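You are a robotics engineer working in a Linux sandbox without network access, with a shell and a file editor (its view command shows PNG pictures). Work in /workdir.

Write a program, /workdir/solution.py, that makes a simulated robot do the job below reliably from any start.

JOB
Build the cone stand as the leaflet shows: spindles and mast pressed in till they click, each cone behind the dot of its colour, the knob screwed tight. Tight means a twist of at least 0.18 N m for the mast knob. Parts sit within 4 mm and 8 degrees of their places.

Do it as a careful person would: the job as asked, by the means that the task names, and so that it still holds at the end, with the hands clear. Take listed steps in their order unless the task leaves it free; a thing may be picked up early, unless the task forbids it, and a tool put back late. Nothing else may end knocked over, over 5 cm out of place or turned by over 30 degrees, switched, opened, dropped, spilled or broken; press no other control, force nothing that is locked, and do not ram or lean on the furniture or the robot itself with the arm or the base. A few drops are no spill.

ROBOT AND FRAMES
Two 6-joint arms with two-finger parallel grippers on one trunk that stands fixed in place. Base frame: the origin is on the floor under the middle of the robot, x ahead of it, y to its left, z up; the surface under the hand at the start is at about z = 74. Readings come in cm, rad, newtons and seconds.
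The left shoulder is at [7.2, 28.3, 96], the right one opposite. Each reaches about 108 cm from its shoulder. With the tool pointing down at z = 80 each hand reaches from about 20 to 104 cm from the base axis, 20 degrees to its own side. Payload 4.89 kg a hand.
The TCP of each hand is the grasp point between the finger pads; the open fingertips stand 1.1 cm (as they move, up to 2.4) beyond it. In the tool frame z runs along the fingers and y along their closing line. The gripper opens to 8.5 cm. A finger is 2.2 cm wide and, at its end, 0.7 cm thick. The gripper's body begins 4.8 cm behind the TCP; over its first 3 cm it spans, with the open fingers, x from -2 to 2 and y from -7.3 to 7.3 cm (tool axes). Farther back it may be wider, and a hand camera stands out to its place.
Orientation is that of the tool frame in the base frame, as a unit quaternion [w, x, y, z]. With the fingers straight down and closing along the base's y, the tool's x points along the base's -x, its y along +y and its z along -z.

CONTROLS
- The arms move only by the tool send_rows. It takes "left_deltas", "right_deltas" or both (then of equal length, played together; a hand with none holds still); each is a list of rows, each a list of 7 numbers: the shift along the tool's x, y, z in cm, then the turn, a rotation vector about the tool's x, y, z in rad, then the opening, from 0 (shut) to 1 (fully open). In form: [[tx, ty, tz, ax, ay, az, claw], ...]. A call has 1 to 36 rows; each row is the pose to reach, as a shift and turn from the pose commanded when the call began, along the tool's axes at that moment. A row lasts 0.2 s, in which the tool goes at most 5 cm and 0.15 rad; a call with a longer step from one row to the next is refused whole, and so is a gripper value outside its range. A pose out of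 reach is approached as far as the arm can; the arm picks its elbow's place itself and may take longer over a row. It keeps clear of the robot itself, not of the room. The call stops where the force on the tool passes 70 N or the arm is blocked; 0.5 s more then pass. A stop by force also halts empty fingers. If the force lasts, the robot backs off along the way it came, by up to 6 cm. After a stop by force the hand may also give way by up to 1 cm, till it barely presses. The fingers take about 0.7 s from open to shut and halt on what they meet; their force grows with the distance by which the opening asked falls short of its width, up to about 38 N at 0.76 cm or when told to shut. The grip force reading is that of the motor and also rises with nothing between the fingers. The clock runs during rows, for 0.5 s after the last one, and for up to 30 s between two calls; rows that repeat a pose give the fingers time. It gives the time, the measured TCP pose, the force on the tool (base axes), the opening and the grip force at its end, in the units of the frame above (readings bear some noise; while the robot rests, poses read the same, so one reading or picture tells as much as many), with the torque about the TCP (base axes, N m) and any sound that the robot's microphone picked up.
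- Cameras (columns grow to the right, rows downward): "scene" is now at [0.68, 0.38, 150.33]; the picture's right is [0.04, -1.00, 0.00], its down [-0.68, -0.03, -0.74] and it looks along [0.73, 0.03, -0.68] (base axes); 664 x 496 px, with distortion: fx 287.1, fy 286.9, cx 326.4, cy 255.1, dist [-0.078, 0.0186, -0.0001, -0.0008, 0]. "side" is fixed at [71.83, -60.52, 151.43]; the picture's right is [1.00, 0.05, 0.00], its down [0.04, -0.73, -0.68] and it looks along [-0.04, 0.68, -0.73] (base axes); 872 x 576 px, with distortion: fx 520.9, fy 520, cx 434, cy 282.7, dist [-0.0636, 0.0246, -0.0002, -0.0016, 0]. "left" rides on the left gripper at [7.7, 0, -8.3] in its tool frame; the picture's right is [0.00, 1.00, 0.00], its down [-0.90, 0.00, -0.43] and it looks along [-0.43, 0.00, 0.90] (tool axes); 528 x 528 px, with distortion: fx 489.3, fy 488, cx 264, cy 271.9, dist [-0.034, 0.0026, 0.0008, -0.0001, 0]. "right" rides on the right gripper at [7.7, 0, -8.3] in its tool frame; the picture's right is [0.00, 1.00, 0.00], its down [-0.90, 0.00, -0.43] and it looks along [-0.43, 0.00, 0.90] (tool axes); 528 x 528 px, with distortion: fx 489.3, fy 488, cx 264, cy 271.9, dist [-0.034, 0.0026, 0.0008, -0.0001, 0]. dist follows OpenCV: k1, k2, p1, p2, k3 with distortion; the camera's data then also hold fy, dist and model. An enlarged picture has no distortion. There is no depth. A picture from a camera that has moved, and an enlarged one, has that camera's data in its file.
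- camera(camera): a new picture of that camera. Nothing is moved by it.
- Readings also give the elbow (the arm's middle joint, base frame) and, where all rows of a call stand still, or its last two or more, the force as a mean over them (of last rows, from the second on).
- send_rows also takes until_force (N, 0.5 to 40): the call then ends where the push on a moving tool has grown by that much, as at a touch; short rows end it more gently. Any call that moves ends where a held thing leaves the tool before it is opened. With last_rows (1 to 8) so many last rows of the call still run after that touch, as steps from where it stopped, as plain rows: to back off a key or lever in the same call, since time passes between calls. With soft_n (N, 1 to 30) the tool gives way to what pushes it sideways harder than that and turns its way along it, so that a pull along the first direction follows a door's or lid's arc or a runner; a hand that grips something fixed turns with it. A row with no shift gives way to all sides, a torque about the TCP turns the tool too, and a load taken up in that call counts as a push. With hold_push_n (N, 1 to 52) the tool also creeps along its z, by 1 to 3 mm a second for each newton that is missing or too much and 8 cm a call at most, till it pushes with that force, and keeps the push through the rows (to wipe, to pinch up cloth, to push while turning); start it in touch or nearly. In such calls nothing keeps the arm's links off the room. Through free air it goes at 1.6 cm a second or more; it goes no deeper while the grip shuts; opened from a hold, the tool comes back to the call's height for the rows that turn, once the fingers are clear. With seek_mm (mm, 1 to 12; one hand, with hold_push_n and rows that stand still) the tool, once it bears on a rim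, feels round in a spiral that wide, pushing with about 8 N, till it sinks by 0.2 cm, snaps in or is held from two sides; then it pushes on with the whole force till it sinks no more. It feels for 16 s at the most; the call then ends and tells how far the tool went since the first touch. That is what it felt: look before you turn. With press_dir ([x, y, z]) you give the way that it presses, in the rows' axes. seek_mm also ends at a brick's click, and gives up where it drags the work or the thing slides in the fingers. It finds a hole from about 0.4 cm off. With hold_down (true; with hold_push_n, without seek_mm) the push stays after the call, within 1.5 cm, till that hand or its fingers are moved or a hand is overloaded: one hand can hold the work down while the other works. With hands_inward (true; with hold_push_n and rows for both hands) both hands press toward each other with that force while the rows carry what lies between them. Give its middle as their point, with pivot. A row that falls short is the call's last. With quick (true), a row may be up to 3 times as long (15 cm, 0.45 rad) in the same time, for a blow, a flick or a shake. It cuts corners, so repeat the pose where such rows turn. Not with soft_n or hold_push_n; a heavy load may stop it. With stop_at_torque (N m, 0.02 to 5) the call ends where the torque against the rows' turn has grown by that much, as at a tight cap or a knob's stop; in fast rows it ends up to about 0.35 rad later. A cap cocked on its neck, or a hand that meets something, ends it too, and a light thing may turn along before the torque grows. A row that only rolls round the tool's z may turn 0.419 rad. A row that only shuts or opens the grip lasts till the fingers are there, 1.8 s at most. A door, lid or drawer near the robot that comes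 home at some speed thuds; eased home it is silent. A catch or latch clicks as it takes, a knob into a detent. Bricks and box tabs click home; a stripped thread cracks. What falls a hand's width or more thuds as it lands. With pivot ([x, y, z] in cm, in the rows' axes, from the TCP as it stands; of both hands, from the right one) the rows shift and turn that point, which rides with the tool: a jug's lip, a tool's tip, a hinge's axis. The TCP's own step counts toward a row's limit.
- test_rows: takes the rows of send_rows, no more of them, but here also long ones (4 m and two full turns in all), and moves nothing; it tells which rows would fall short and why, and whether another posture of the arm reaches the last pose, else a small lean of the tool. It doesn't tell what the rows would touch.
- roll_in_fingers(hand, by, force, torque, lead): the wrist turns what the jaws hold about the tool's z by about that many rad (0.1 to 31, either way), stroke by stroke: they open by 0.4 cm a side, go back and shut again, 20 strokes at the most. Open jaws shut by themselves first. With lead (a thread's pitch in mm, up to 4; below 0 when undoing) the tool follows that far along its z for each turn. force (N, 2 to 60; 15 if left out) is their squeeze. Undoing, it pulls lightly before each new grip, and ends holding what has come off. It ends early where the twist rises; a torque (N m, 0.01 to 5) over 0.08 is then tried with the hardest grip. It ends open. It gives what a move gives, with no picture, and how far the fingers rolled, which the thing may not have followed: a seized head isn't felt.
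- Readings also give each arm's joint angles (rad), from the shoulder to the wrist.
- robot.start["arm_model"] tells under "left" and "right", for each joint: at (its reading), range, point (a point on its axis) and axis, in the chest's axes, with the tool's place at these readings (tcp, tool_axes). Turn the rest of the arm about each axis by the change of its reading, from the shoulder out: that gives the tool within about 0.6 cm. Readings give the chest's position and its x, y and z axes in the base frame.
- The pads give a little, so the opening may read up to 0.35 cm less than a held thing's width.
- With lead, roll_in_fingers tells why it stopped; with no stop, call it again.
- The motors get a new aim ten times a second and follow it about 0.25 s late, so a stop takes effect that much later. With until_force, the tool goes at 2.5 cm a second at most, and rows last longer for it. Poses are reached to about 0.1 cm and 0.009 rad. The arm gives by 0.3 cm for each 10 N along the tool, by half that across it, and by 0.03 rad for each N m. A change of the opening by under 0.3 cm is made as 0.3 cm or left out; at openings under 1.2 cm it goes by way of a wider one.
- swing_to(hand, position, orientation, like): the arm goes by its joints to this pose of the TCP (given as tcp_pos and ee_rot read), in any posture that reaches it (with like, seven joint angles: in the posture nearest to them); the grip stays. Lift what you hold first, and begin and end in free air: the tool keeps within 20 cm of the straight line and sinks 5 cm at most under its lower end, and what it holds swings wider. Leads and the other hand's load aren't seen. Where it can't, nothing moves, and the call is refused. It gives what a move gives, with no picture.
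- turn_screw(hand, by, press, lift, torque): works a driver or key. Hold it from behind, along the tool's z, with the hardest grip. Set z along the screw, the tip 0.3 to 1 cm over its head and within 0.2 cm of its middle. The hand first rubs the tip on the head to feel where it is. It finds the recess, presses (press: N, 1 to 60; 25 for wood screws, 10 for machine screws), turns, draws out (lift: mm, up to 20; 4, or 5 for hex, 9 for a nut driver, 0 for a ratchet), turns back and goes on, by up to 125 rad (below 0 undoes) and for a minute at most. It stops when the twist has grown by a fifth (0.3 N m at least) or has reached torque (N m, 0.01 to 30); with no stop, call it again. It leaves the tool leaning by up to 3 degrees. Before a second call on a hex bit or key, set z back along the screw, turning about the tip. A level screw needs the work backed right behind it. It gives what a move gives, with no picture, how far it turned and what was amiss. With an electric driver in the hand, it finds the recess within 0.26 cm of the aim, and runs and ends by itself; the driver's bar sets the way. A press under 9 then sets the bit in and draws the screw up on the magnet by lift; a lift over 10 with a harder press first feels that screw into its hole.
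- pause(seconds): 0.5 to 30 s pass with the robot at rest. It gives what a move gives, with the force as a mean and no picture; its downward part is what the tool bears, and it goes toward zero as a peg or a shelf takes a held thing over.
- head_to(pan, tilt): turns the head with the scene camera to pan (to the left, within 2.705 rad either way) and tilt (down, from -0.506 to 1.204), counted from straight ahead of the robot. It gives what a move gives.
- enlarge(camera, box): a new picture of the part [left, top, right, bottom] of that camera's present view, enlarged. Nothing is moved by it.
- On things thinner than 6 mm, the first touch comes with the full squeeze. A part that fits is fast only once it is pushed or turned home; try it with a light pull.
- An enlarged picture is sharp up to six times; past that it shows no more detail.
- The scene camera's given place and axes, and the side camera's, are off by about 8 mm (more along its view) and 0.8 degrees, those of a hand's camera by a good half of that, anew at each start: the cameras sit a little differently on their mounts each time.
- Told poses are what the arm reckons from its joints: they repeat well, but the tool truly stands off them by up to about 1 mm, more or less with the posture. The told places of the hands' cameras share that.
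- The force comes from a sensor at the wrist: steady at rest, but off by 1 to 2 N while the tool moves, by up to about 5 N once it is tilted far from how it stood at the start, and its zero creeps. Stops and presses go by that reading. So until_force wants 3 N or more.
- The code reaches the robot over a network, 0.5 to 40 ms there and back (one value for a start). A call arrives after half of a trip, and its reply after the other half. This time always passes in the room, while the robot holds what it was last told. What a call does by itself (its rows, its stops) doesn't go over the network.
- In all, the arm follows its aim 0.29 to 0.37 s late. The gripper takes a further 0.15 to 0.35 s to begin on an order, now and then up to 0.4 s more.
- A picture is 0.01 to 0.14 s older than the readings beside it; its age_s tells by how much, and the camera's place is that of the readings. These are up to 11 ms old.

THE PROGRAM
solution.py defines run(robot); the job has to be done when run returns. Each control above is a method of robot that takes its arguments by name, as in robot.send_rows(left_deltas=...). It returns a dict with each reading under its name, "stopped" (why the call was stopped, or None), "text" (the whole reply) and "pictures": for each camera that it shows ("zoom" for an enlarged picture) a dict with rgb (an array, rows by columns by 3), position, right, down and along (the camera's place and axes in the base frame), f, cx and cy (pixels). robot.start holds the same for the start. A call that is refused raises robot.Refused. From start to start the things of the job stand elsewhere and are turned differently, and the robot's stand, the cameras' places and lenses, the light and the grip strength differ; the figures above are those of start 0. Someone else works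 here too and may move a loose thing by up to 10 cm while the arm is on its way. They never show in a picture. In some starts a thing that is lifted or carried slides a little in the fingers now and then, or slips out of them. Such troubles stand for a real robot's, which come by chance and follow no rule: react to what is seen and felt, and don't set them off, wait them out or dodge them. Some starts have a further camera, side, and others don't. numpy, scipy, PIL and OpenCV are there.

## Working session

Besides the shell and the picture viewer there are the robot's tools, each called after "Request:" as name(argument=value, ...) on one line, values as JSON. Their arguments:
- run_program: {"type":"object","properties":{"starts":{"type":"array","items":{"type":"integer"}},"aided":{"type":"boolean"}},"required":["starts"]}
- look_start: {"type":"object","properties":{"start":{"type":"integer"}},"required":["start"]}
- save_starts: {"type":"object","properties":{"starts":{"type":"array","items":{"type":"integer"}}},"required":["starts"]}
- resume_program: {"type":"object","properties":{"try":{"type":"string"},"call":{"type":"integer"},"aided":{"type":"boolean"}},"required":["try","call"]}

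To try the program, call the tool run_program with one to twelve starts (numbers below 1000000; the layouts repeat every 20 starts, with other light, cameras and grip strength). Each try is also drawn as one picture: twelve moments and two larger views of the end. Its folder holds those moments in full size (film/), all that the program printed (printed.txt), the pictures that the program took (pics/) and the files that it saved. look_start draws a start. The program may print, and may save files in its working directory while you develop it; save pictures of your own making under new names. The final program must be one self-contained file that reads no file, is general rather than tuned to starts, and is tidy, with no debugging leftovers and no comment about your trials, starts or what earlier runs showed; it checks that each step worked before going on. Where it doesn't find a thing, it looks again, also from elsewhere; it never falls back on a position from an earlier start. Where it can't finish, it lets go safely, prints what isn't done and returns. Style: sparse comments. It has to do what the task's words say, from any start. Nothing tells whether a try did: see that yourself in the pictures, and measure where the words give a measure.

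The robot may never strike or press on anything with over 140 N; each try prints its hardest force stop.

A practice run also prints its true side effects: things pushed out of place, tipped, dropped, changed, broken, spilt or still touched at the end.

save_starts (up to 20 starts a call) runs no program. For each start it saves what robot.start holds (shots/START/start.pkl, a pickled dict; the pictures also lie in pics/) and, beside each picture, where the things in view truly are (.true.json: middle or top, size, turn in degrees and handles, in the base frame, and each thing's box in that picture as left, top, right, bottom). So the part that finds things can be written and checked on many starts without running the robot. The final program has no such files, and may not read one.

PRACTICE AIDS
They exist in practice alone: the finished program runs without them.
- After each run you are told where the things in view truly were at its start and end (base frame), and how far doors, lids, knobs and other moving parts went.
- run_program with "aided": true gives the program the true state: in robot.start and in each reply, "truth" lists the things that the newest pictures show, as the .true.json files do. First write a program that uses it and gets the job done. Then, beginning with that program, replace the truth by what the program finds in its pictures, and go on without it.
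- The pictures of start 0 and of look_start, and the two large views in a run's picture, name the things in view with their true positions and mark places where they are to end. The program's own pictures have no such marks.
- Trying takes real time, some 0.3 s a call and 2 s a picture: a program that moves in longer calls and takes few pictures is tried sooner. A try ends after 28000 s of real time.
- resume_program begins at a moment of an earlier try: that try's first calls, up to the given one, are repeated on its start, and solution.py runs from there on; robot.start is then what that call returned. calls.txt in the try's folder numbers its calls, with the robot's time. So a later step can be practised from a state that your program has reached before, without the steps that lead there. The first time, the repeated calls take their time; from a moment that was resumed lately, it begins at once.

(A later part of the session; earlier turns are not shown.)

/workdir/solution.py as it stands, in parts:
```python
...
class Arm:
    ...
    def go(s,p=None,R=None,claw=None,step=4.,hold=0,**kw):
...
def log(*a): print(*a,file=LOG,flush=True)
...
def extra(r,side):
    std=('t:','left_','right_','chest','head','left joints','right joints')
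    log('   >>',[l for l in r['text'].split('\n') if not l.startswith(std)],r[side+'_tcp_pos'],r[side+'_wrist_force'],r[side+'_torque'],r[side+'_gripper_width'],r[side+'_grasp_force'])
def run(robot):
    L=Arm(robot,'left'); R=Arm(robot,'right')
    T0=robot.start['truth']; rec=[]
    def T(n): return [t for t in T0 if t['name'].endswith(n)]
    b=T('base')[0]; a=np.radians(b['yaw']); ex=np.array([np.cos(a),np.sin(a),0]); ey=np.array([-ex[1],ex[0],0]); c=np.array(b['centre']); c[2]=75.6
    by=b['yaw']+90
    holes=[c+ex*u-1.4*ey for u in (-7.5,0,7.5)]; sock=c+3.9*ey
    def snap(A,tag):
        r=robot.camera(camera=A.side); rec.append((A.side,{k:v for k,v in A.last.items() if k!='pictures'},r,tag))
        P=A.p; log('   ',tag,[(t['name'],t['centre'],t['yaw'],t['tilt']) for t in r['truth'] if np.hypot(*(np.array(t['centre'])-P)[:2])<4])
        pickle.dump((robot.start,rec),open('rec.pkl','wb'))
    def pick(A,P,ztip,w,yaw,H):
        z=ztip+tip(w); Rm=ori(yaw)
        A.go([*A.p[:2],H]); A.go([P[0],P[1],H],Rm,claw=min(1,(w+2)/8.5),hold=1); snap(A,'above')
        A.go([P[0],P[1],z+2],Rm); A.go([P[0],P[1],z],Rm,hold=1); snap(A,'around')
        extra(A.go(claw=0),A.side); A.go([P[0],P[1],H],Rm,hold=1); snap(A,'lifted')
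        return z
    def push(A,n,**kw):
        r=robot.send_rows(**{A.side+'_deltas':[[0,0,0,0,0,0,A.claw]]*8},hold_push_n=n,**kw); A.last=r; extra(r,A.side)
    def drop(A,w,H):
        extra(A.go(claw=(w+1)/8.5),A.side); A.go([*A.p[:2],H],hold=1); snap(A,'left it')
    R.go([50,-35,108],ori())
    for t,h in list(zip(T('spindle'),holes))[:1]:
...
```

Request:
run_program(starts=[7], aided=true)

```text
start 7: the program ran to its end; ended at 284 s after 102 calls; force stops 0; side effects: none; picture: runs/006_start7/film.png
truly, at the start (base frame, cm): cone stand base middle [69.8, -2.7, 76.8], turned -78.0 degrees; felt pad middle [58.3, 16.9, 76.8], turned -92.0 degrees; cone holder middle [64.2, 37.8, 75.5], turned 90.0 degrees; felt pad middle [66.8, 16.6, 76.8], turned -92.0 degrees; cone holder middle [67.0, 24.6, 77.2], turned -92.0 degrees; felt pad middle [75.3, 16.3, 76.8], turned -92.0 degrees; cone holder middle [50.3, 19.6, 75.5], turned 48.0 degrees; embroidery cone middle [69.9, -21.8, 79.0], turned -92.0 degrees; embroidery cone middle [78.7, -22.1, 79.0], turned -92.0 degrees; embroidery cone middle [61.1, -21.6, 79.0], turned -92.0 degrees; thread guide middle [69.5, -37.5, 75.9], turned -2.0 degrees; spindle middle [58.7, 30.6, 78.6], turned -92.0 degrees; spindle middle [67.2, 30.4, 78.6], turned -92.0 degrees; spindle middle [75.7, 30.1, 78.6], turned -92.0 degrees; square mast middle [79.7, -29.4, 83.8], turned -92.0 degrees; mast knob middle [60.7, -30.9, 75.6], turned -92.0 degrees
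truly, at the end (base frame, cm): cone stand base middle [69.8, -2.7, 76.8], turned -78.0 degrees; felt pad middle [66.9, 4.4, 75.9], turned -32.0 degrees; cone holder middle [64.2, 37.8, 75.5], turned 90.0 degrees; felt pad middle [66.8, 16.6, 76.8], turned -92.0 degrees; cone holder middle [67.0, 24.6, 77.2], turned -92.0 degrees; felt pad middle [75.3, 16.3, 76.8], turned -92.0 degrees; cone holder middle [50.3, 19.6, 75.5], turned 48.0 degrees; embroidery cone middle [69.9, -21.8, 79.0], turned -92.0 degrees; embroidery cone middle [78.7, -22.1, 79.0], turned -92.0 degrees; embroidery cone middle [61.1, -21.6, 79.0], turned -92.0 degrees; thread guide middle [71.3, -2.5, 91.7], turned -76.0 degrees; spindle middle [67.0, 4.3, 78.5], turned -81.0 degrees; spindle middle [67.2, 30.4, 78.6], turned -92.0 degrees; spindle middle [75.7, 30.1, 78.6], turned -92.0 degrees; square mast middle [73.6, -2.0, 84.6], turned -76.0 degrees; mast knob middle [73.6, -2.0, 93.6], turned -104.0 degrees
```

```bash
cd /workdir; grep -v "^left go\|^right go" runs/006_start7/log.txt | grep -v "above\|around\|lifted" | sed "s/('cone stand base/('B/; s/the force on the tool changed.*tool got/touch/"| cut -c1-320
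```

```text
   >> [] [58.7, 30.56, 82.63] [-0.4, -0.3, -0.2] [0.06, -0.03, 0.0] 1.19 28.8
   >> ["stopped in row 1 (left hand): touch"] [66.93, 4.37, 82.63] [0.3, -0.4, 0.6] [0.02, 0.07, 0.0] 1.19 28.6
   >> [] [66.94, 4.34, 82.61] [-0.4, 0.1, 9.7] [0.09, -0.01, 0.0] 1.19 28.7
   >> ['heard: snap'] [66.95, 4.35, 82.53] [-1.6, 1.4, 14.2] [0.07, 0.02, 0.01] 1.19 28.8
   >> [] [66.95, 4.34, 82.53] [-3.0, 2.0, 20.3] [0.12, 0.09, 0.0] 1.19 28.9
   >> [] [66.99, 4.36, 82.05] [-3.0, 2.5, 22.1] [0.05, 0.05, 0.0] 1.19 28.2
   >> [] [67.03, 4.36, 80.48] [-0.3, 2.5, 21.9] [0.02, 0.12, -0.03] 1.19 29.1
    in [('spindle', [67.0, 4.3, 78.5], -81.0, 0)]
   >> [] [67.03, 4.37, 80.48] [0.3, -0.1, 0.2] [0.01, 0.05, -0.01] 2.16 0.1
    left it [('spindle', [67.0, 4.3, 78.5], -81.0, 0)]
   >> [] [58.28, 16.92, 78.32] [-0.3, -0.4, -0.5] [0.05, -0.05, 0.0] 5.64 0.1
   >> [] [58.28, 16.91, 78.37] [-0.6, -0.2, 0.3] [0.04, -0.05, 0.0] 5.29 0.9
   >> [] [58.27, 16.92, 78.32] [-0.3, 0.1, 0.0] [0.04, -0.04, -0.01] 4.81 3.5
    before [('felt pad', [67.0, 4.3, 83.3], -35.0, 1), ('spindle', [67.0, 4.3, 78.5], -81.0, 0)]
   >> ["stopped in row 1 (left hand): touch"] [66.94, 4.36, 84.11] [0.3, 0.0, -0.8] [-0.01, 0.05, 0.0] 4.81 2.8
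    in [('felt pad', [67.0, 4.3, 82.9], -35.0, 5), ('spindle', [67.0, 4.3, 78.5], -81.0, 0)]
   >> [] [66.93, 4.36, 84.12] [0.3, 0.2, -0.7] [-0.02, 0.07, -0.02] 6.56 0.2
    left it [('felt pad', [66.9, 4.4, 75.9], -32.0, 0), ('spindle', [67.0, 4.3, 78.5], -81.0, 0)]
   >> [] [79.64, -29.38, 89.97] [0.2, -0.7, 0.0] [-0.02, 0.01, 0.01] 1.4 28.8
   >> ["stopped in row 2 (right hand): touch"] [73.58, -1.93, 90.92] [0.0, -0.3, 0.8] [0.07, -0.02, -0.01] 1.4 28.0
   >> [] [73.61, -1.91, 90.91] [-1.5, -0.8, 9.7] [-0.02, 0.09, -0.01] 1.4 29.0
   >> ['heard: snap'] [73.54, -1.96, 90.76] [-4.7, -2.3, 12.3] [0.09, 0.12, -0.01] 1.4 28.9
   >> [] [73.55, -1.95, 90.76] [-6.4, -2.9, 20.0] [0.0, 0.2, -0.02] 1.4 29.0
   >> [] [73.63, -1.95, 90.24] [-3.9, -2.7, 22.9] [0.03, 0.1, 0.0] 1.4 29.3
   >> [] [73.72, -1.94, 88.91] [-3.0, -1.2, 29.2] [0.0, 0.19, 0.01] 1.4 28.6
    in [('B', [69.8, -2.7, 76.8], -78.0, 0), ('square mast', [73.6, -2.0, 84.7], -78.0, 0)]
   >> [] [73.72, -1.95, 88.93] [-0.1, -0.3, 0.2] [0.06, 0.0, 0.01] 2.4 0.1
    left it [('B', [69.8, -2.7, 76.8], -78.0, 0), ('square mast', [73.6, -2.0, 84.7], -78.0, 0)]
   >> [] [69.58, -35.1, 77.51] [-0.3, -0.4, 0.5] [0.07, -0.03, 0.0] 2.4 28.7
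   >> ["stopped in row 1 (right hand): touch"] [73.65, -1.93, 93.35] [-0.3, -0.8, 0.5] [0.11, -0.03, 0.01] 2.4 28.4
   >> [] [73.66, -1.92, 93.35] [-1.2, -1.5, 7.5] [0.13, 0.05, 0.01] 2.4 28.6
    in [('B', [69.8, -2.7, 76.8], -78.0, 0), ('thread guide', [71.3, -2.5, 91.7], -77.0, 1), ('square mast', [73.6, -1.9, 84.7], -78.0, 0)]
   >> [] [73.65, -1.93, 93.35] [0.0, -0.7, 0.2] [0.11, -0.02, 0.02] 3.4 0.0
    left it [('B', [69.8, -2.7, 76.8], -78.0, 0), ('thread guide', [71.2, -2.5, 91.7], -78.0, 2), ('square mast', [73.6, -2.0, 84.7], -78.0, 0)]
   >> [] [60.72, -30.95, 77.4] [-0.2, -1.0, 0.9] [0.16, 0.0, -0.01] 2.67 29.1
    before [('B', [69.8, -2.7, 76.8], -78.0, 0), ('thread guide', [71.2, -2.5, 91.7], -78.0, 2), ('square mast', [73.6, -2.0, 84.7], -78.0, 0), ('mast knob', [73.5, -1.9, 95.0], -80.0, 1)]
   >> ["stopped in row 1 (right hand): touch"] [73.66, -1.95, 95.96] [-1.0, -1.6, 0.1] [0.19, -0.06, 0.03] 2.67 29.3
    in [('B', [69.8, -2.7, 76.8], -78.0, 0), ('thread guide', [71.2, -2.5, 91.7], -78.0, 2), ('square mast', [73.6, -1.9, 84.7], -78.0, 0), ('mast knob', [73.6, -1.9, 94.2], -80.0, 0)]
   >> ['the right tool went since the first touch: [0.25, 0.06, 0.0]', 'stopped in row 8 (right hand): it sank and bears again, or is held from two sides; the commanded pose is now the measured one'] [73.89, -1.88, 95.94] [-6.0, -3.2, 0.4] [0.13, 0.0, 0.01] 2.67 28.5
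    sought [('thread guide', [71.4, -2.4, 91.7], -78.0, 1), ('square mast', [73.7, -1.9, 84.7], -78.0, 1), ('mast knob', [73.8, -1.9, 94.2], -80.0, 1)]
   >> [] [73.86, -1.91, 95.9] [-7.5, -3.9, 4.6] [0.11, 0.15, 0.01] 2.67 29.3
    turned [('thread guide', [71.5, -2.4, 91.7], -78.0, 1), ('square mast', [73.7, -1.9, 84.7], -78.0, 1), ('mast knob', [73.8, -1.9, 94.2], 137.0, 1)]
   >> ['fingers rolled: 14.992', 'strokes: 6'] [73.64, -1.92, 95.72] [-0.4, -0.8, 0.3] [0.11, -0.06, 0.01] 4.05 0.0
    rolled [('B', [69.8, -2.7, 76.8], -78.0, 0), ('thread guide', [71.2, -2.5, 91.7], -78.0, 2), ('square mast', [73.6, -2.0, 84.7], -78.0, 0), ('mast knob', [73.6, -2.0, 93.9], -6.0, 0)]
   >> ['fingers rolled: 14.992', 'strokes: 6'] [73.67, -1.96, 95.38] [-0.1, -0.7, 0.3] [0.11, -0.05, 0.0] 4.0 0.1
    rolled [('B', [69.8, -2.7, 76.8], -78.0, 0), ('thread guide', [71.2, -2.5, 91.7], -78.0, 2), ('square mast', [73.6, -2.0, 84.7], -78.0, 0), ('mast knob', [73.6, -2.0, 93.7], -151.0, 0)]
   >> ['fingers rolled: 4.939', 'strokes: 4', 'stopped: it has come off its thread and is still held'] [73.66, -1.92, 95.33] [0.0, -1.2, -0.1] [0.21, -0.01, -0.03] 2.59 28.9
    rolled [('B', [69.8, -2.7, 76.8], -78.0, 0), ('thread guide', [71.3, -2.5, 91.7], -76.0, 0), ('square mast', [73.6, -1.9, 84.6], -76.0, 0), ('mast knob', [73.6, -1.9, 93.6], -104.0, 0)]
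   >> [] [73.66, -1.92, 95.33] [-0.2, -1.1, -0.1] [0.15, -0.03, 0.0] 3.67 0.0
    left it [('B', [69.8, -2.7, 76.8], -78.0, 0), ('thread guide', [71.3, -2.5, 91.7], -76.0, 0), ('square mast', [73.6, -2.0, 84.6], -76.0, 0), ('mast knob', [73.6, -2.0, 93.6], -104.0, 0)]
```

```bash
cd /workdir; tail -12 runs/006_start7/calls.txt | cut -c1-100; python3 - <<'E'
s=open('solution.py').read()
i=s.index("def run(robot)")
open('lib1.py','w').write(s[:i])
s=s[:i]+'''def run(robot):
    R=Arm(robot,'right')
    def tr():
        r=robot.pause(seconds=.5); R.last=r
        log('     pause',r['right_torque'],r['right_wrist_force'],[(t['name'][-4:],t['centre'][2],t['yaw']) for t in r.get('truth',[]) if t['name'][-4:] in('base','knob','mast','uide')], r['right_joint angles'][6])
    log(R.last['text'])
    for k in range(3):
        R.go(claw=4.2/8.5)
        R.last=robot.send_rows(right_deltas=[[0,0,0,0,0,-.25*j,R.claw] for j in range(1,11)]) if k else R.last
        R.go(claw=0)
        for i in range(10):
            a=R.last['right_joint angles'][6]
            R.last=robot.send_rows(right_deltas=[[0,0,0,0,0,.05*j,0] for j in range(1,6)]); extra(R.last,'right'); tr()
            if abs(R.last['right_torque'][2])>.6: return
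'''
open('solution.py','w').write(s)
E
```

```text
91 121.0 s camera
92 126.7 s send_rows
93 126.7 s camera
94 187.9 s roll_in_fingers
95 188.0 s camera
96 248.7 s roll_in_fingers
97 248.7 s camera
98 281.8 s roll_in_fingers
99 281.8 s camera
100 283.1 s send_rows
101 284.5 s send_rows
102 284.5 s camera
```

Request:
resume_program(try="runs/006_start7", call=96, aided=true)

```text
start 7: the program ran to its end; ended at 341 s after 68 calls; force stops 0; side effects: stand knob is still touched; picture: runs/007_start7/film.png
truly, at the start (base frame, cm): cone stand base middle [69.8, -2.7, 76.8], turned -78.0 degrees; felt pad middle [58.3, 16.9, 76.8], turned -92.0 degrees; cone holder middle [64.2, 37.8, 75.5], turned 90.0 degrees; felt pad middle [66.8, 16.6, 76.8], turned -92.0 degrees; cone holder middle [67.0, 24.6, 77.2], turned -92.0 degrees; felt pad middle [75.3, 16.3, 76.8], turned -92.0 degrees; cone holder middle [50.3, 19.6, 75.5], turned 48.0 degrees; embroidery cone middle [69.9, -21.8, 79.0], turned -92.0 degrees; embroidery cone middle [78.7, -22.1, 79.0], turned -92.0 degrees; embroidery cone middle [61.1, -21.6, 79.0], turned -92.0 degrees; thread guide middle [69.5, -37.5, 75.9], turned -2.0 degrees; spindle middle [58.7, 30.6, 78.6], turned -92.0 degrees; spindle middle [67.2, 30.4, 78.6], turned -92.0 degrees; spindle middle [75.7, 30.1, 78.6], turned -92.0 degrees; square mast middle [79.7, -29.4, 83.8], turned -92.0 degrees; mast knob middle [60.7, -30.9, 75.6], turned -92.0 degrees
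truly, at the end (base frame, cm): cone stand base middle [70.1, -2.7, 76.8], turned -80.0 degrees; felt pad middle [67.3, 4.4, 75.9], turned -33.0 degrees; cone holder middle [64.2, 37.8, 75.5], turned 90.0 degrees; felt pad middle [66.8, 16.6, 76.8], turned -92.0 degrees; cone holder middle [67.0, 24.6, 77.2], turned -92.0 degrees; felt pad middle [75.3, 16.3, 76.8], turned -92.0 degrees; cone holder middle [50.3, 19.6, 75.5], turned 48.0 degrees; embroidery cone middle [69.9, -21.8, 79.0], turned -92.0 degrees; embroidery cone middle [78.7, -22.1, 79.0], turned -92.0 degrees; embroidery cone middle [61.1, -21.6, 79.0], turned -92.0 degrees; thread guide middle [71.7, -2.7, 91.7], turned -81.0 degrees; spindle middle [67.3, 4.4, 78.5], turned -82.0 degrees; spindle middle [67.2, 30.4, 78.6], turned -92.0 degrees; spindle middle [75.7, 30.1, 78.6], turned -92.0 degrees; square mast middle [73.9, -2.1, 84.7], turned -80.0 degrees; mast knob middle [74.1, -2.3, 93.6], turned -117.0 degrees
```

```bash
cd /workdir; d=$(ls -d runs/007*); grep "pause\|heard\|stopped\|joints allow" $d/log.txt | cut -c1-220
```

```text
     pause [0.0, -0.22, -0.03] [-1.1, -0.7, -0.1] [('base', 76.8, -78.0), ('uide', 91.7, -78.0), ('mast', 84.7, -78.0), ('knob', 93.7, -166.0)] 1.492
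     pause [0.16, -0.08, 0.02] [-0.5, -1.6, 0.1] [('base', 76.8, -78.0), ('uide', 91.7, -78.0), ('mast', 84.7, -78.0), ('knob', 93.7, 179.0)] 1.742
     pause [0.03, -0.09, -0.01] [-0.6, -1.0, 0.1] [('base', 76.8, -78.0), ('uide', 91.7, -78.0), ('mast', 84.7, -78.0), ('knob', 93.7, 165.0)] 1.99
     pause [0.07, 0.07, 0.02] [-2.6, -0.7, 0.5] [('base', 76.8, -78.0), ('uide', 91.7, -78.0), ('mast', 84.7, -78.0), ('knob', 93.7, 150.0)] 2.238
     pause [0.14, 0.11, 0.01] [-4.5, -1.3, 0.5] [('base', 76.8, -78.0), ('uide', 91.7, -78.0), ('mast', 84.7, -78.0), ('knob', 93.7, 136.0)] 2.491
     pause [0.08, 0.05, 0.01] [-4.5, -0.7, 0.1] [('base', 76.8, -78.0), ('uide', 91.7, -78.0), ('mast', 84.7, -78.0), ('knob', 93.7, 121.0)] 2.74
     pause [0.33, 0.06, 0.02] [-3.7, -1.0, 0.2] [('base', 76.8, -78.0), ('uide', 91.7, -78.0), ('mast', 84.7, -78.0), ('knob', 93.7, 107.0)] 2.988
     pause [0.04, -0.06, 0.04] [-3.8, 4.0, 0.4] [('base', 76.8, -78.0), ('uide', 91.7, -78.0), ('mast', 84.7, -78.0), ('knob', 93.7, 103.0)] 3.06
     pause [0.03, -0.01, 0.03] [-5.0, 6.7, 0.6] [('base', 76.8, -78.0), ('uide', 91.7, -78.0), ('mast', 84.7, -78.0), ('knob', 93.7, 102.0)] 3.065
     pause [0.06, 0.01, -0.02] [-4.0, 9.8, -0.1] [('base', 76.8, -79.0), ('uide', 91.7, -79.0), ('mast', 84.7, -78.0), ('knob', 93.7, 102.0)] 3.061
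     pause [0.27, -0.23, -0.02] [3.9, 9.7, 1.0] [('base', 76.8, -79.0), ('uide', 91.7, -79.0), ('mast', 84.7, -79.0), ('knob', 93.6, 87.0)] 0.806
     pause [0.24, -0.12, 0.0] [1.1, 6.4, 1.0] [('base', 76.8, -79.0), ('uide', 91.7, -79.0), ('mast', 84.7, -79.0), ('knob', 93.6, 73.0)] 1.058
     pause [0.27, -0.14, 0.01] [0.5, 6.8, 1.3] [('base', 76.8, -79.0), ('uide', 91.7, -79.0), ('mast', 84.7, -79.0), ('knob', 93.6, 58.0)] 1.309
     pause [0.2, -0.2, 0.02] [-0.2, 3.8, -0.4] [('base', 76.8, -79.0), ('uide', 91.7, -79.0), ('mast', 84.7, -79.0), ('knob', 93.6, 44.0)] 1.555
     pause [0.16, -0.07, 0.03] [-3.1, 4.1, 0.3] [('base', 76.8, -79.0), ('uide', 91.7, -79.0), ('mast', 84.7, -79.0), ('knob', 93.6, 29.0)] 1.808
     pause [0.13, -0.15, 0.03] [-6.5, 3.7, 0.4] [('base', 76.8, -79.0), ('uide', 91.7, -79.0), ('mast', 84.7, -79.0), ('knob', 93.6, 14.0)] 2.058
     pause [0.11, -0.04, 0.05] [-5.6, 4.7, 0.1] [('base', 76.8, -79.0), ('uide', 91.7, -79.0), ('mast', 84.7, -79.0), ('knob', 93.6, 0.0)] 2.309
     pause [0.19, -0.1, 0.04] [-7.6, 4.1, 0.5] [('base', 76.8, -79.0), ('uide', 91.7, -79.0), ('mast', 84.7, -79.0), ('knob', 93.6, -15.0)] 2.557
     pause [0.1, 0.02, 0.05] [-7.4, 6.7, -0.3] [('base', 76.8, -79.0), ('uide', 91.7, -79.0), ('mast', 84.7, -79.0), ('knob', 93.6, -30.0)] 2.806
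     pause [0.29, 0.08, 0.03] [-7.7, 9.0, 0.3] [('base', 76.8, -79.0), ('uide', 91.7, -79.0), ('mast', 84.7, -79.0), ('knob', 93.6, -44.0)] 3.056
     pause [0.4, -0.25, -0.01] [4.4, 9.7, 0.2] [('base', 76.8, -80.0), ('uide', 91.7, -80.0), ('mast', 84.7, -79.0), ('knob', 93.6, -58.0)] 0.805
     pause [0.33, -0.24, 0.01] [4.4, 9.4, 0.6] [('base', 76.8, -80.0), ('uide', 91.7, -80.0), ('mast', 84.7, -79.0), ('knob', 93.6, -73.0)] 1.054
     pause [0.28, -0.14, 0.02] [4.6, 7.6, -0.6] [('base', 76.8, -80.0), ('uide', 91.7, -80.0), ('mast', 84.7, -79.0), ('knob', 93.6, -87.0)] 1.304
     pause [0.19, -0.02, 0.1] [2.0, 7.9, 0.2] [('base', 76.8, -80.0), ('uide', 91.7, -80.0), ('mast', 84.7, -79.0), ('knob', 93.6, -99.0)] 1.552
   >> ['heard: pop'] [73.96, -2.49, 95.38] [1.0, 2.4, 0.3] [0.1, -0.29, 0.12] 2.65 28.3
     pause [0.08, -0.25, 0.05] [0.6, 0.9, -0.1] [('base', 76.8, -80.0), ('uide', 91.7, -83.0), ('mast', 84.7, -82.0), ('knob', 93.6, -102.0)] 1.806
     pause [0.08, -0.13, 0.2] [-2.4, -1.1, 0.0] [('base', 76.8, -80.0), ('uide', 91.7, -83.0), ('mast', 84.7, -82.0), ('knob', 93.6, -111.0)] 2.053
     pause [0.09, -0.08, 0.29] [-4.5, -1.5, 0.1] [('base', 76.8, -80.0), ('uide', 91.7, -83.0), ('mast', 84.7, -82.0), ('knob', 93.6, -118.0)] 2.302
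     pause [0.07, -0.01, 0.1] [-2.4, -0.2, 0.2] [('base', 76.8, -80.0), ('uide', 91.7, -81.0), ('mast', 84.7, -80.0), ('knob', 93.6, -117.0)] 2.555
     pause [0.09, -0.02, 0.26] [-3.1, 1.7, -0.3] [('base', 76.8, -80.0), ('uide', 91.7, -81.0), ('mast', 84.7, -80.0), ('knob', 93.6, -118.0)] 2.801
     pause [0.07, -0.09, 0.12] [-2.9, 2.5, 0.7] [('base', 76.8, -80.0), ('uide', 91.7, -81.0), ('mast', 84.7, -80.0), ('knob', 93.6, -117.0)] 3.056
```

```bash
cd /workdir; cat lib1.py > solution.py; cat >> solution.py <<'E'
def run(robot):
    R=Arm(robot,'right')
    def rows(r,**kw):
        R.last=robot.send_rows(right_deltas=r,**kw); r=R.last
        log([l[:60] for l in r['text'].split('\n') if l.startswith(('heard','stopped'))],r['right_tcp_pos'],r['right_torque'][2],r['right_wrist_force'],[(t['name'][-4:],t['centre'][2],t['yaw']) for t in r.get('truth',[]) if t['name'][-4:] in('base','knob','mast','uide')], r['right_joint angles'][6])
    for k in range(4):
        o=4.2/8.5
        rows([[0,0,0,0,0,0,o]])
        d=-1.5-R.last['right_joint angles'][6]
        rows([[0,0,0,0,0,d*j/10,o] for j in range(1,11)]); rows([[0,0,0,0,0,0,0]])
        rows([[0,0,.04*j/20,0,0,2.6*j/20 if k<1 else 2.4*j/20,0] for j in range(1,21)])
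        if k==1: break
    for i in range(22):
        rows([[0,0,0,0,0,.02*j,0] for j in (1,2,3,3,3)])
    rows([[0,0,0,0,0,0,o]])
    rows([[0,0,0,0,0,0,0]])
    for n in (15,20): rows([[0,0,0,0,0,0,0]]*8,hold_push_n=n)
E
```

```text
(no output)
```

Request:
resume_program(try="runs/006_start7", call=96, aided=true)

```text
start 7: the program ran to its end; ended at 312 s after 34 calls; force stops 0; side effects: stand knob is still touched; picture: runs/008_start7/film.png
truly, at the start (base frame, cm): cone stand base middle [69.8, -2.7, 76.8], turned -78.0 degrees; felt pad middle [58.3, 16.9, 76.8], turned -92.0 degrees; cone holder middle [64.2, 37.8, 75.5], turned 90.0 degrees; felt pad middle [66.8, 16.6, 76.8], turned -92.0 degrees; cone holder middle [67.0, 24.6, 77.2], turned -92.0 degrees; felt pad middle [75.3, 16.3, 76.8], turned -92.0 degrees; cone holder middle [50.3, 19.6, 75.5], turned 48.0 degrees; embroidery cone middle [69.9, -21.8, 79.0], turned -92.0 degrees; embroidery cone middle [78.7, -22.1, 79.0], turned -92.0 degrees; embroidery cone middle [61.1, -21.6, 79.0], turned -92.0 degrees; thread guide middle [69.5, -37.5, 75.9], turned -2.0 degrees; spindle middle [58.7, 30.6, 78.6], turned -92.0 degrees; spindle middle [67.2, 30.4, 78.6], turned -92.0 degrees; spindle middle [75.7, 30.1, 78.6], turned -92.0 degrees; square mast middle [79.7, -29.4, 83.8], turned -92.0 degrees; mast knob middle [60.7, -30.9, 75.6], turned -92.0 degrees
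truly, at the end (base frame, cm): cone stand base middle [69.8, -2.7, 76.8], turned -78.0 degrees; felt pad middle [67.0, 4.4, 75.9], turned -32.0 degrees; cone holder middle [64.2, 37.8, 75.5], turned 90.0 degrees; felt pad middle [66.8, 16.6, 76.8], turned -92.0 degrees; cone holder middle [67.0, 24.6, 77.2], turned -92.0 degrees; felt pad middle [75.3, 16.3, 76.8], turned -92.0 degrees; cone holder middle [50.3, 19.6, 75.5], turned 48.0 degrees; embroidery cone middle [69.9, -21.8, 79.0], turned -92.0 degrees; embroidery cone middle [78.7, -22.1, 79.0], turned -92.0 degrees; embroidery cone middle [61.1, -21.6, 79.0], turned -92.0 degrees; thread guide middle [71.3, -2.3, 91.7], turned -81.0 degrees; spindle middle [67.0, 4.3, 78.5], turned -81.0 degrees; spindle middle [67.2, 30.4, 78.6], turned -92.0 degrees; spindle middle [75.7, 30.1, 78.6], turned -92.0 degrees; square mast middle [73.6, -2.0, 84.6], turned -81.0 degrees; mast knob middle [73.6, -2.0, 93.6], turned -117.0 degrees
```

```bash
cd /workdir; d=$(ls -d runs/008*); cat $d/log.txt | sed "s/[(),']//g" | cut -c1-220
```

```text
[] [73.69 -1.96 95.4] 0.01 [-0.1 -0.8 0.4] [base 76.8 -78.0 uide 91.7 -78.0 mast 84.7 -78.0 knob 93.7 -151.0] 1.241
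[] [73.7 -1.98 95.43] 0.01 [-0.2 -0.6 -0.4] [base 76.8 -78.0 uide 91.7 -78.0 mast 84.7 -78.0 knob 93.7 -151.0] -1.504
[] [73.66 -1.95 95.46] 0.0 [-1.7 -0.6 0.1] [base 76.8 -78.0 uide 91.7 -78.0 mast 84.7 -78.0 knob 93.7 -152.0] -1.499
[] [73.66 -1.94 95.39] -0.01 [-1.3 1.7 -0.3] [base 76.8 -78.0 uide 91.7 -78.0 mast 84.7 -78.0 knob 93.6 61.0] 1.096
[] [73.7 -1.98 95.4] -0.01 [-0.2 -0.4 -0.1] [base 76.8 -78.0 uide 91.7 -78.0 mast 84.7 -78.0 knob 93.6 61.0] 1.098
[] [73.69 -1.96 95.41] 0.0 [-0.6 -1.2 0.1] [base 76.8 -78.0 uide 91.7 -78.0 mast 84.7 -78.0 knob 93.6 61.0] -1.501
[] [73.68 -1.97 95.42] -0.01 [-1.0 -1.1 0.2] [base 76.8 -78.0 uide 91.7 -78.0 mast 84.7 -78.0 knob 93.6 61.0] -1.499
[] [73.66 -1.91 95.35] 0.06 [-5.3 -0.5 0.1] [base 76.8 -78.0 uide 91.7 -78.0 mast 84.7 -78.0 knob 93.6 -76.0] 0.899
[] [73.66 -1.92 95.35] 0.04 [-3.8 0.7 0.2] [base 76.8 -78.0 uide 91.7 -78.0 mast 84.7 -78.0 knob 93.6 -79.0] 0.956
[] [73.66 -1.92 95.35] 0.07 [-4.1 0.9 0.1] [base 76.8 -78.0 uide 91.7 -78.0 mast 84.7 -78.0 knob 93.6 -83.0] 1.023
[] [73.65 -1.93 95.34] 0.06 [-1.7 1.7 0.2] [base 76.8 -78.0 uide 91.7 -79.0 mast 84.7 -78.0 knob 93.6 -86.0] 1.077
[heard: pop] [73.69 -1.94 95.34] 0.05 [-0.7 0.1 -0.4] [base 76.8 -78.0 uide 91.7 -81.0 mast 84.7 -80.0 knob 93.6 -90.0] 1.138
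[] [73.64 -1.92 95.34] 0.1 [-1.5 1.6 -0.2] [base 76.8 -78.0 uide 91.7 -81.0 mast 84.7 -81.0 knob 93.6 -93.0] 1.194
[] [73.64 -1.91 95.34] 0.14 [-1.4 1.5 0.0] [base 76.8 -78.0 uide 91.7 -81.0 mast 84.7 -81.0 knob 93.6 -96.0] 1.258
[] [73.64 -1.92 95.34] 0.14 [-1.7 2.0 0.1] [base 76.8 -78.0 uide 91.7 -81.0 mast 84.7 -81.0 knob 93.6 -99.0] 1.311
[] [73.67 -1.92 95.34] 0.18 [-3.7 1.3 0.0] [base 76.8 -78.0 uide 91.7 -81.0 mast 84.7 -81.0 knob 93.6 -102.0] 1.37
[] [73.69 -1.92 95.34] 0.24 [-3.7 -0.2 0.1] [base 76.8 -78.0 uide 91.7 -82.0 mast 84.7 -81.0 knob 93.6 -105.0] 1.435
[] [73.65 -1.92 95.34] 0.22 [-1.6 -0.9 -0.3] [base 76.8 -78.0 uide 91.7 -82.0 mast 84.7 -81.0 knob 93.6 -108.0] 1.492
[] [73.66 -1.93 95.34] 0.27 [-1.4 -1.6 0.3] [base 76.8 -78.0 uide 91.7 -82.0 mast 84.7 -81.0 knob 93.6 -110.0] 1.553
[] [73.65 -1.92 95.34] 0.27 [-0.9 -0.9 0.0] [base 76.8 -78.0 uide 91.7 -82.0 mast 84.7 -81.0 knob 93.6 -113.0] 1.613
[] [73.65 -1.92 95.34] 0.31 [-1.9 -1.5 0.1] [base 76.8 -78.0 uide 91.7 -82.0 mast 84.7 -81.0 knob 93.6 -115.0] 1.672
[] [73.65 -1.92 95.33] 0.18 [-1.4 -0.7 0.1] [base 76.8 -78.0 uide 91.7 -82.0 mast 84.6 -81.0 knob 93.6 -115.0] 1.737
[] [73.65 -1.92 95.33] 0.23 [-1.2 -1.0 -0.2] [base 76.8 -78.0 uide 91.7 -82.0 mast 84.7 -81.0 knob 93.6 -116.0] 1.794
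[] [73.65 -1.91 95.33] 0.18 [-1.4 -0.5 0.2] [base 76.8 -78.0 uide 91.7 -82.0 mast 84.7 -81.0 knob 93.6 -116.0] 1.857
[] [73.65 -1.95 95.33] 0.17 [-1.3 0.1 0.4] [base 76.8 -78.0 uide 91.7 -82.0 mast 84.7 -81.0 knob 93.6 -116.0] 1.922
[] [73.65 -1.95 95.32] 0.11 [-1.2 -0.5 0.4] [base 76.8 -78.0 uide 91.7 -82.0 mast 84.7 -81.0 knob 93.6 -116.0] 1.977
[] [73.65 -1.95 95.32] 0.07 [-1.5 -0.8 -0.3] [base 76.8 -78.0 uide 91.7 -82.0 mast 84.7 -81.0 knob 93.6 -116.0] 2.04
[] [73.65 -1.95 95.32] 0.15 [-0.9 -1.6 0.2] [base 76.8 -78.0 uide 91.7 -82.0 mast 84.7 -81.0 knob 93.6 -117.0] 2.094
[] [73.65 -1.94 95.32] 0.23 [-1.0 -0.9 0.1] [base 76.8 -78.0 uide 91.7 -82.0 mast 84.6 -81.0 knob 93.6 -117.0] 2.157
[] [73.64 -1.93 95.31] 0.31 [-1.4 -0.5 -0.3] [base 76.8 -78.0 uide 91.7 -82.0 mast 84.7 -81.0 knob 93.6 -118.0] 2.215
[heard: snap] [73.65 -1.94 95.31] 0.0 [-0.5 -0.4 -0.3] [base 76.8 -78.0 uide 91.7 -81.0 mast 84.7 -81.0 knob 93.6 -117.0] 2.222
[] [73.65 -1.94 95.32] 0.04 [-0.6 -0.4 0.0] [base 76.8 -78.0 uide 91.7 -81.0 mast 84.7 -81.0 knob 93.6 -117.0] 2.222
[] [73.67 -1.93 95.3] 0.08 [-4.0 -1.7 14.8] [base 76.8 -78.0 uide 91.7 -81.0 mast 84.6 -81.0 knob 93.6 -117.0] 2.22
[] [73.67 -1.94 95.25] 0.12 [-4.3 -0.1 19.2] [base 76.8 -78.0 uide 91.7 -81.0 mast 84.6 -81.0 knob 93.6 -117.0] 2.218
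```

```bash
cd /workdir; python3 - <<'E'
s=open('solution.py').read()
i=s.index("    for i in range(22)")
s=s[:i]+'''    rows([[0,0,0,0,0,0,0]]*5,hold_push_n=14,hold_down=True)
    for i in range(6):
        rows([[0,0,0,0,0,.02*j,0] for j in (1,2,3,4,5,6,6,6)],hold_push_n=14,hold_down=True)
    rows([[0,0,0,0,0,0,o]])
    rows([[0,0,0,0,0,-.1*j,o] for j in range(1,6)])
    rows([[0,0,0,0,0,0,0]])
    for i in range(4):
        rows([[0,0,0,0,0,.02*j,0] for j in (1,2,3,3,3)])
    rows([[0,0,0,0,0,0,o]])
'''
open('solution.py','w').write(s)
E
```

```text
(no output)
```

Request:
resume_program(try="runs/006_start7", call=96, aided=true)

```text
start 7: the program ran to its end; ended at 296 s after 23 calls; force stops 0; side effects: none; picture: runs/009_start7/film.png
truly, at the start (base frame, cm): cone stand base middle [69.8, -2.7, 76.8], turned -78.0 degrees; felt pad middle [58.3, 16.9, 76.8], turned -92.0 degrees; cone holder middle [64.2, 37.8, 75.5], turned 90.0 degrees; felt pad middle [66.8, 16.6, 76.8], turned -92.0 degrees; cone holder middle [67.0, 24.6, 77.2], turned -92.0 degrees; felt pad middle [75.3, 16.3, 76.8], turned -92.0 degrees; cone holder middle [50.3, 19.6, 75.5], turned 48.0 degrees; embroidery cone middle [69.9, -21.8, 79.0], turned -92.0 degrees; embroidery cone middle [78.7, -22.1, 79.0], turned -92.0 degrees; embroidery cone middle [61.1, -21.6, 79.0], turned -92.0 degrees; thread guide middle [69.5, -37.5, 75.9], turned -2.0 degrees; spindle middle [58.7, 30.6, 78.6], turned -92.0 degrees; spindle middle [67.2, 30.4, 78.6], turned -92.0 degrees; spindle middle [75.7, 30.1, 78.6], turned -92.0 degrees; square mast middle [79.7, -29.4, 83.8], turned -92.0 degrees; mast knob middle [60.7, -30.9, 75.6], turned -92.0 degrees
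truly, at the end (base frame, cm): cone stand base middle [69.8, -2.7, 76.8], turned -78.0 degrees; felt pad middle [67.0, 4.4, 75.9], turned -32.0 degrees; cone holder middle [64.2, 37.8, 75.5], turned 90.0 degrees; felt pad middle [66.8, 16.6, 76.8], turned -92.0 degrees; cone holder middle [67.0, 24.6, 77.2], turned -92.0 degrees; felt pad middle [75.3, 16.3, 76.8], turned -92.0 degrees; cone holder middle [50.3, 19.6, 75.5], turned 48.0 degrees; embroidery cone middle [69.9, -21.8, 79.0], turned -92.0 degrees; embroidery cone middle [78.7, -22.1, 79.0], turned -92.0 degrees; embroidery cone middle [61.1, -21.6, 79.0], turned -92.0 degrees; thread guide middle [71.2, -2.3, 91.7], turned -82.0 degrees; spindle middle [67.0, 4.3, 78.5], turned -81.0 degrees; spindle middle [67.2, 30.4, 78.6], turned -92.0 degrees; spindle middle [75.7, 30.1, 78.6], turned -92.0 degrees; square mast middle [73.6, -2.0, 84.7], turned -81.0 degrees; mast knob middle [73.6, -2.0, 93.6], turned -117.0 degrees
```

```bash
cd /workdir; d=$(ls -d runs/009*); cat $d/log.txt | sed "s/[(),']//g" | cut -c1-220 | tail -n +8
```

```text
[] [73.66 -1.91 95.35] 0.06 [-5.3 -0.5 0.1] [base 76.8 -78.0 uide 91.7 -78.0 mast 84.7 -78.0 knob 93.6 -76.0] 0.899
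[] [73.65 -1.91 95.34] 0.03 [-3.7 -0.1 13.6] [base 76.8 -78.0 uide 91.7 -78.0 mast 84.7 -78.0 knob 93.6 -76.0] 0.901
[] [73.63 -1.92 95.35] 0.05 [-4.2 -0.1 14.5] [base 76.8 -78.0 uide 91.7 -78.0 mast 84.7 -78.0 knob 93.6 -83.0] 1.025
[] [73.63 -1.92 95.33] 0.08 [-3.2 -0.1 13.7] [base 76.8 -78.0 uide 91.7 -79.0 mast 84.7 -78.0 knob 93.6 -89.0] 1.14
[] [73.63 -1.92 95.3] 0.12 [-3.5 -0.2 13.8] [base 76.8 -78.0 uide 91.7 -79.0 mast 84.7 -78.0 knob 93.6 -95.0] 1.26
[] [73.63 -1.89 95.24] 0.06 [-4.0 0.0 14.1] [base 76.8 -78.0 uide 91.7 -79.0 mast 84.7 -78.0 knob 93.6 -100.0] 1.384
[] [73.63 -1.89 95.24] 0.06 [-3.8 -0.6 15.4] [base 76.8 -78.0 uide 91.7 -79.0 mast 84.7 -78.0 knob 93.6 -107.0] 1.499
[] [73.64 -1.89 95.23] 0.04 [-4.6 -0.2 14.0] [base 76.8 -78.0 uide 91.7 -79.0 mast 84.7 -78.0 knob 93.6 -114.0] 1.621
[] [73.65 -2.01 94.44] 0.01 [-0.5 -0.8 0.1] [base 76.8 -78.0 uide 91.7 -79.0 mast 84.7 -78.0 knob 93.6 -114.0] 1.621
[] [73.66 -2.0 94.39] 0.0 [-0.3 -0.6 0.2] [base 76.8 -78.0 uide 91.7 -79.0 mast 84.7 -78.0 knob 93.6 -114.0] 1.122
[] [73.69 -1.97 94.39] 0.0 [1.1 1.0 0.4] [base 76.8 -78.0 uide 91.7 -79.0 mast 84.7 -78.0 knob 93.6 -114.0] 1.122
[heard: pop] [73.7 -1.96 94.38] 0.23 [0.2 -0.2 0.1] [base 76.8 -78.0 uide 91.7 -82.0 mast 84.7 -81.0 knob 93.6 -117.0] 1.178
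[] [73.69 -1.95 94.38] 0.21 [-0.4 -0.8 0.2] [base 76.8 -78.0 uide 91.7 -82.0 mast 84.6 -81.0 knob 93.6 -117.0] 1.237
[] [73.69 -1.95 94.39] 0.01 [-0.3 -1.1 0.1] [base 76.8 -78.0 uide 91.7 -82.0 mast 84.6 -81.0 knob 93.6 -117.0] 1.3
[] [73.69 -1.95 94.39] 0.07 [-0.6 -0.5 0.0] [base 76.8 -78.0 uide 91.7 -82.0 mast 84.6 -81.0 knob 93.6 -117.0] 1.358
[heard: snap] [73.7 -1.92 94.4] 0.0 [-0.5 -0.5 0.3] [base 76.8 -78.0 uide 91.7 -82.0 mast 84.7 -81.0 knob 93.6 -117.0] 1.361
```

```bash
cd /workdir; python3 - <<'E'
s=open('solution.py').read()
i=s.index("    rows([[0,0,0,0,0,0,0]]*5,hold_push_n=14")
s=s[:i]+'''    for n in (10,7,4,2):
        log('push',n)
        a=R.last['right_joint angles'][6]
        rows([[0,0,0,0,0,0,0]]*5+[[0,0,0,0,0,.035*j,0] for j in range(1,32)],hold_push_n=n,stop_at_torque=.24)
        log(R.last['text'].split('\\n')[-6:-3])
        d=a-R.last['right_joint angles'][6]
        rows([[0,0,0,0,0,0,0]]*5+[[0,0,0,0,0,d*j/20,0] for j in range(1,21)],hold_push_n=10)
        rows([[0,0,0,0,0,0,o]])
        R.go([73.66,-1.95,95.35],claw=o)
        rows([[0,0,0,0,0,0,0]])
    rows([[0,0,0,0,0,0,o]])
'''
open('solution.py','w').write(s)
E
```

```text
(no output)
```

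Request:
resume_program(try="runs/006_start7", call=96, aided=true)

```text
start 7: the program ran to its end; ended at 322 s after 29 calls; force stops 0; side effects: none; picture: runs/010_start7/film.png
truly, at the start (base frame, cm): cone stand base middle [69.8, -2.7, 76.8], turned -78.0 degrees; felt pad middle [58.3, 16.9, 76.8], turned -92.0 degrees; cone holder middle [64.2, 37.8, 75.5], turned 90.0 degrees; felt pad middle [66.8, 16.6, 76.8], turned -92.0 degrees; cone holder middle [67.0, 24.6, 77.2], turned -92.0 degrees; felt pad middle [75.3, 16.3, 76.8], turned -92.0 degrees; cone holder middle [50.3, 19.6, 75.5], turned 48.0 degrees; embroidery cone middle [69.9, -21.8, 79.0], turned -92.0 degrees; embroidery cone middle [78.7, -22.1, 79.0], turned -92.0 degrees; embroidery cone middle [61.1, -21.6, 79.0], turned -92.0 degrees; thread guide middle [69.5, -37.5, 75.9], turned -2.0 degrees; spindle middle [58.7, 30.6, 78.6], turned -92.0 degrees; spindle middle [67.2, 30.4, 78.6], turned -92.0 degrees; spindle middle [75.7, 30.1, 78.6], turned -92.0 degrees; square mast middle [79.7, -29.4, 83.8], turned -92.0 degrees; mast knob middle [60.7, -30.9, 75.6], turned -92.0 degrees
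truly, at the end (base frame, cm): cone stand base middle [69.8, -2.7, 76.8], turned -78.0 degrees; felt pad middle [67.0, 4.4, 75.9], turned -32.0 degrees; cone holder middle [64.2, 37.8, 75.5], turned 90.0 degrees; felt pad middle [66.8, 16.6, 76.8], turned -92.0 degrees; cone holder middle [67.0, 24.6, 77.2], turned -92.0 degrees; felt pad middle [75.3, 16.3, 76.8], turned -92.0 degrees; cone holder middle [50.3, 19.6, 75.5], turned 48.0 degrees; embroidery cone middle [69.9, -21.8, 79.0], turned -92.0 degrees; embroidery cone middle [78.7, -22.1, 79.0], turned -92.0 degrees; embroidery cone middle [61.1, -21.6, 79.0], turned -92.0 degrees; thread guide middle [71.2, -2.5, 91.7], turned -78.0 degrees; spindle middle [67.0, 4.3, 78.5], turned -81.0 degrees; spindle middle [67.2, 30.4, 78.6], turned -92.0 degrees; spindle middle [75.7, 30.1, 78.6], turned -92.0 degrees; square mast middle [73.6, -2.0, 84.6], turned -76.0 degrees; mast knob middle [73.6, -2.0, 93.6], turned -82.0 degrees
```

```bash
cd /workdir; d=$(ls -d runs/010*); cat $d/log.txt | sed "s/[(),']//g" | cut -c1-220 | tail -n +8 | grep -v "^right go"
```

```text
[] [73.65 -1.91 95.35] 0.05 [-4.3 0.5 -0.1] [base 76.8 -78.0 uide 91.7 -78.0 mast 84.7 -78.0 knob 93.6 -76.0] 0.902
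push 10
[heard: pop stopped in row 21 right hand: the torque grew by the amoun] [73.68 -1.94 95.28] -0.02 [0.0 -1.2 -0.3] [base 76.8 -78.0 uide 91.7 -77.0 mast 84.7 -76.0 knob 93.6 -100.0] 1.368
["right joints allow a turn about the tools z of: [1.571 -4.363]" chest position: [-0.01 -0.02 96.0] chest axes: [[1.0 0.0 0.0] [0.0 1.0 0.0] [0.0 0.0 1.0]]]
[heard: snap] [73.71 -1.97 95.25] -0.21 [-2.1 -2.8 9.1] [base 76.8 -78.0 uide 91.7 -77.0 mast 84.7 -76.0 knob 93.6 -81.0] 0.909
[] [73.7 -1.98 95.24] 0.01 [0.1 -1.1 -0.3] [base 76.8 -78.0 uide 91.7 -77.0 mast 84.7 -76.0 knob 93.6 -80.0] 0.909
[] [73.59 -1.87 94.87] 0.02 [-1.0 -0.8 0.0] [base 76.8 -78.0 uide 91.7 -77.0 mast 84.7 -76.0 knob 93.6 -80.0] 0.904
push 7
[heard: pop stopped in row 8 right hand: the torque grew by the amount] [73.57 -1.87 94.86] -0.2 [-0.6 -0.7 0.6] [base 76.8 -78.0 uide 91.7 -77.0 mast 84.7 -76.0 knob 93.6 -80.0] 0.922
["right joints allow a turn about the tools z of: [2.094 -3.84]" chest position: [-0.02 -0.02 96.0] chest axes: [[1.0 0.0 0.0001] [0.0 1.0 0.0] [-0.0001 0.0 1.0]]]
[] [73.58 -1.87 94.85] -0.18 [-1.9 -1.5 9.7] [base 76.8 -78.0 uide 91.7 -76.0 mast 84.6 -76.0 knob 93.6 -80.0] 0.902
[heard: snap] [73.57 -1.88 94.85] 0.01 [-0.1 -0.6 0.2] [base 76.8 -78.0 uide 91.7 -76.0 mast 84.6 -76.0 knob 93.6 -80.0] 0.902
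[] [73.68 -1.96 94.87] 0.0 [1.0 1.0 1.0] [base 76.8 -78.0 uide 91.7 -76.0 mast 84.6 -76.0 knob 93.6 -80.0] 0.894
push 4
[stopped in row 8 right hand: the torque grew by the amount] [73.69 -1.94 94.87] -0.2 [-0.4 0.3 0.0] [base 76.8 -78.0 uide 91.7 -78.0 mast 84.6 -76.0 knob 93.6 -80.0] 0.922
[right_elbow: [33.41 -30.69 126.49] "right joints allow a turn about the tools z of: [2.094 -3.84]" chest position: [-0.01 -0.02 96.0]]
[] [73.7 -1.94 94.87] -0.23 [-1.5 -0.3 11.7] [base 76.8 -78.0 uide 91.7 -76.0 mast 84.6 -76.0 knob 93.6 -80.0] 0.892
[] [73.69 -1.94 94.87] 0.01 [0.2 0.3 0.1] [base 76.8 -78.0 uide 91.7 -76.0 mast 84.6 -76.0 knob 93.6 -80.0] 0.892
[] [73.67 -1.95 94.79] 0.0 [-0.8 -0.7 -0.1] [base 76.8 -78.0 uide 91.7 -76.0 mast 84.6 -76.0 knob 93.6 -80.0] 0.883
push 2
[heard: pop stopped in row 10 right hand: the torque grew by the amoun] [73.66 -1.97 94.79] 0.0 [-0.5 -0.7 0.5] [base 76.8 -78.0 uide 91.7 -83.0 mast 84.6 -80.0 knob 93.6 -86.0] 0.993
["right joints allow a turn about the tools z of: [1.92 -4.014]" chest position: [-0.01 -0.02 96.0] chest axes: [[1.0 0.0 0.0] [0.0 1.0 0.0] [0.0 0.0 1.0]]]
[] [73.68 -1.95 94.77] -0.25 [-2.8 -1.5 9.4] [base 76.8 -78.0 uide 91.7 -78.0 mast 84.6 -76.0 knob 93.6 -82.0] 0.894
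[heard: snap] [73.67 -1.96 94.77] -0.01 [-1.0 -0.3 -0.1] [base 76.8 -78.0 uide 91.7 -78.0 mast 84.6 -76.0 knob 93.6 -82.0] 0.895
[] [73.72 -1.96 94.89] 0.01 [-0.3 -0.3 0.8] [base 76.8 -78.0 uide 91.7 -78.0 mast 84.6 -76.0 knob 93.6 -82.0] 0.876
[] [73.72 -1.96 94.89] -0.01 [-0.4 -0.8 0.5] [base 76.8 -78.0 uide 91.7 -78.0 mast 84.6 -76.0 knob 93.6 -82.0] 0.876
```

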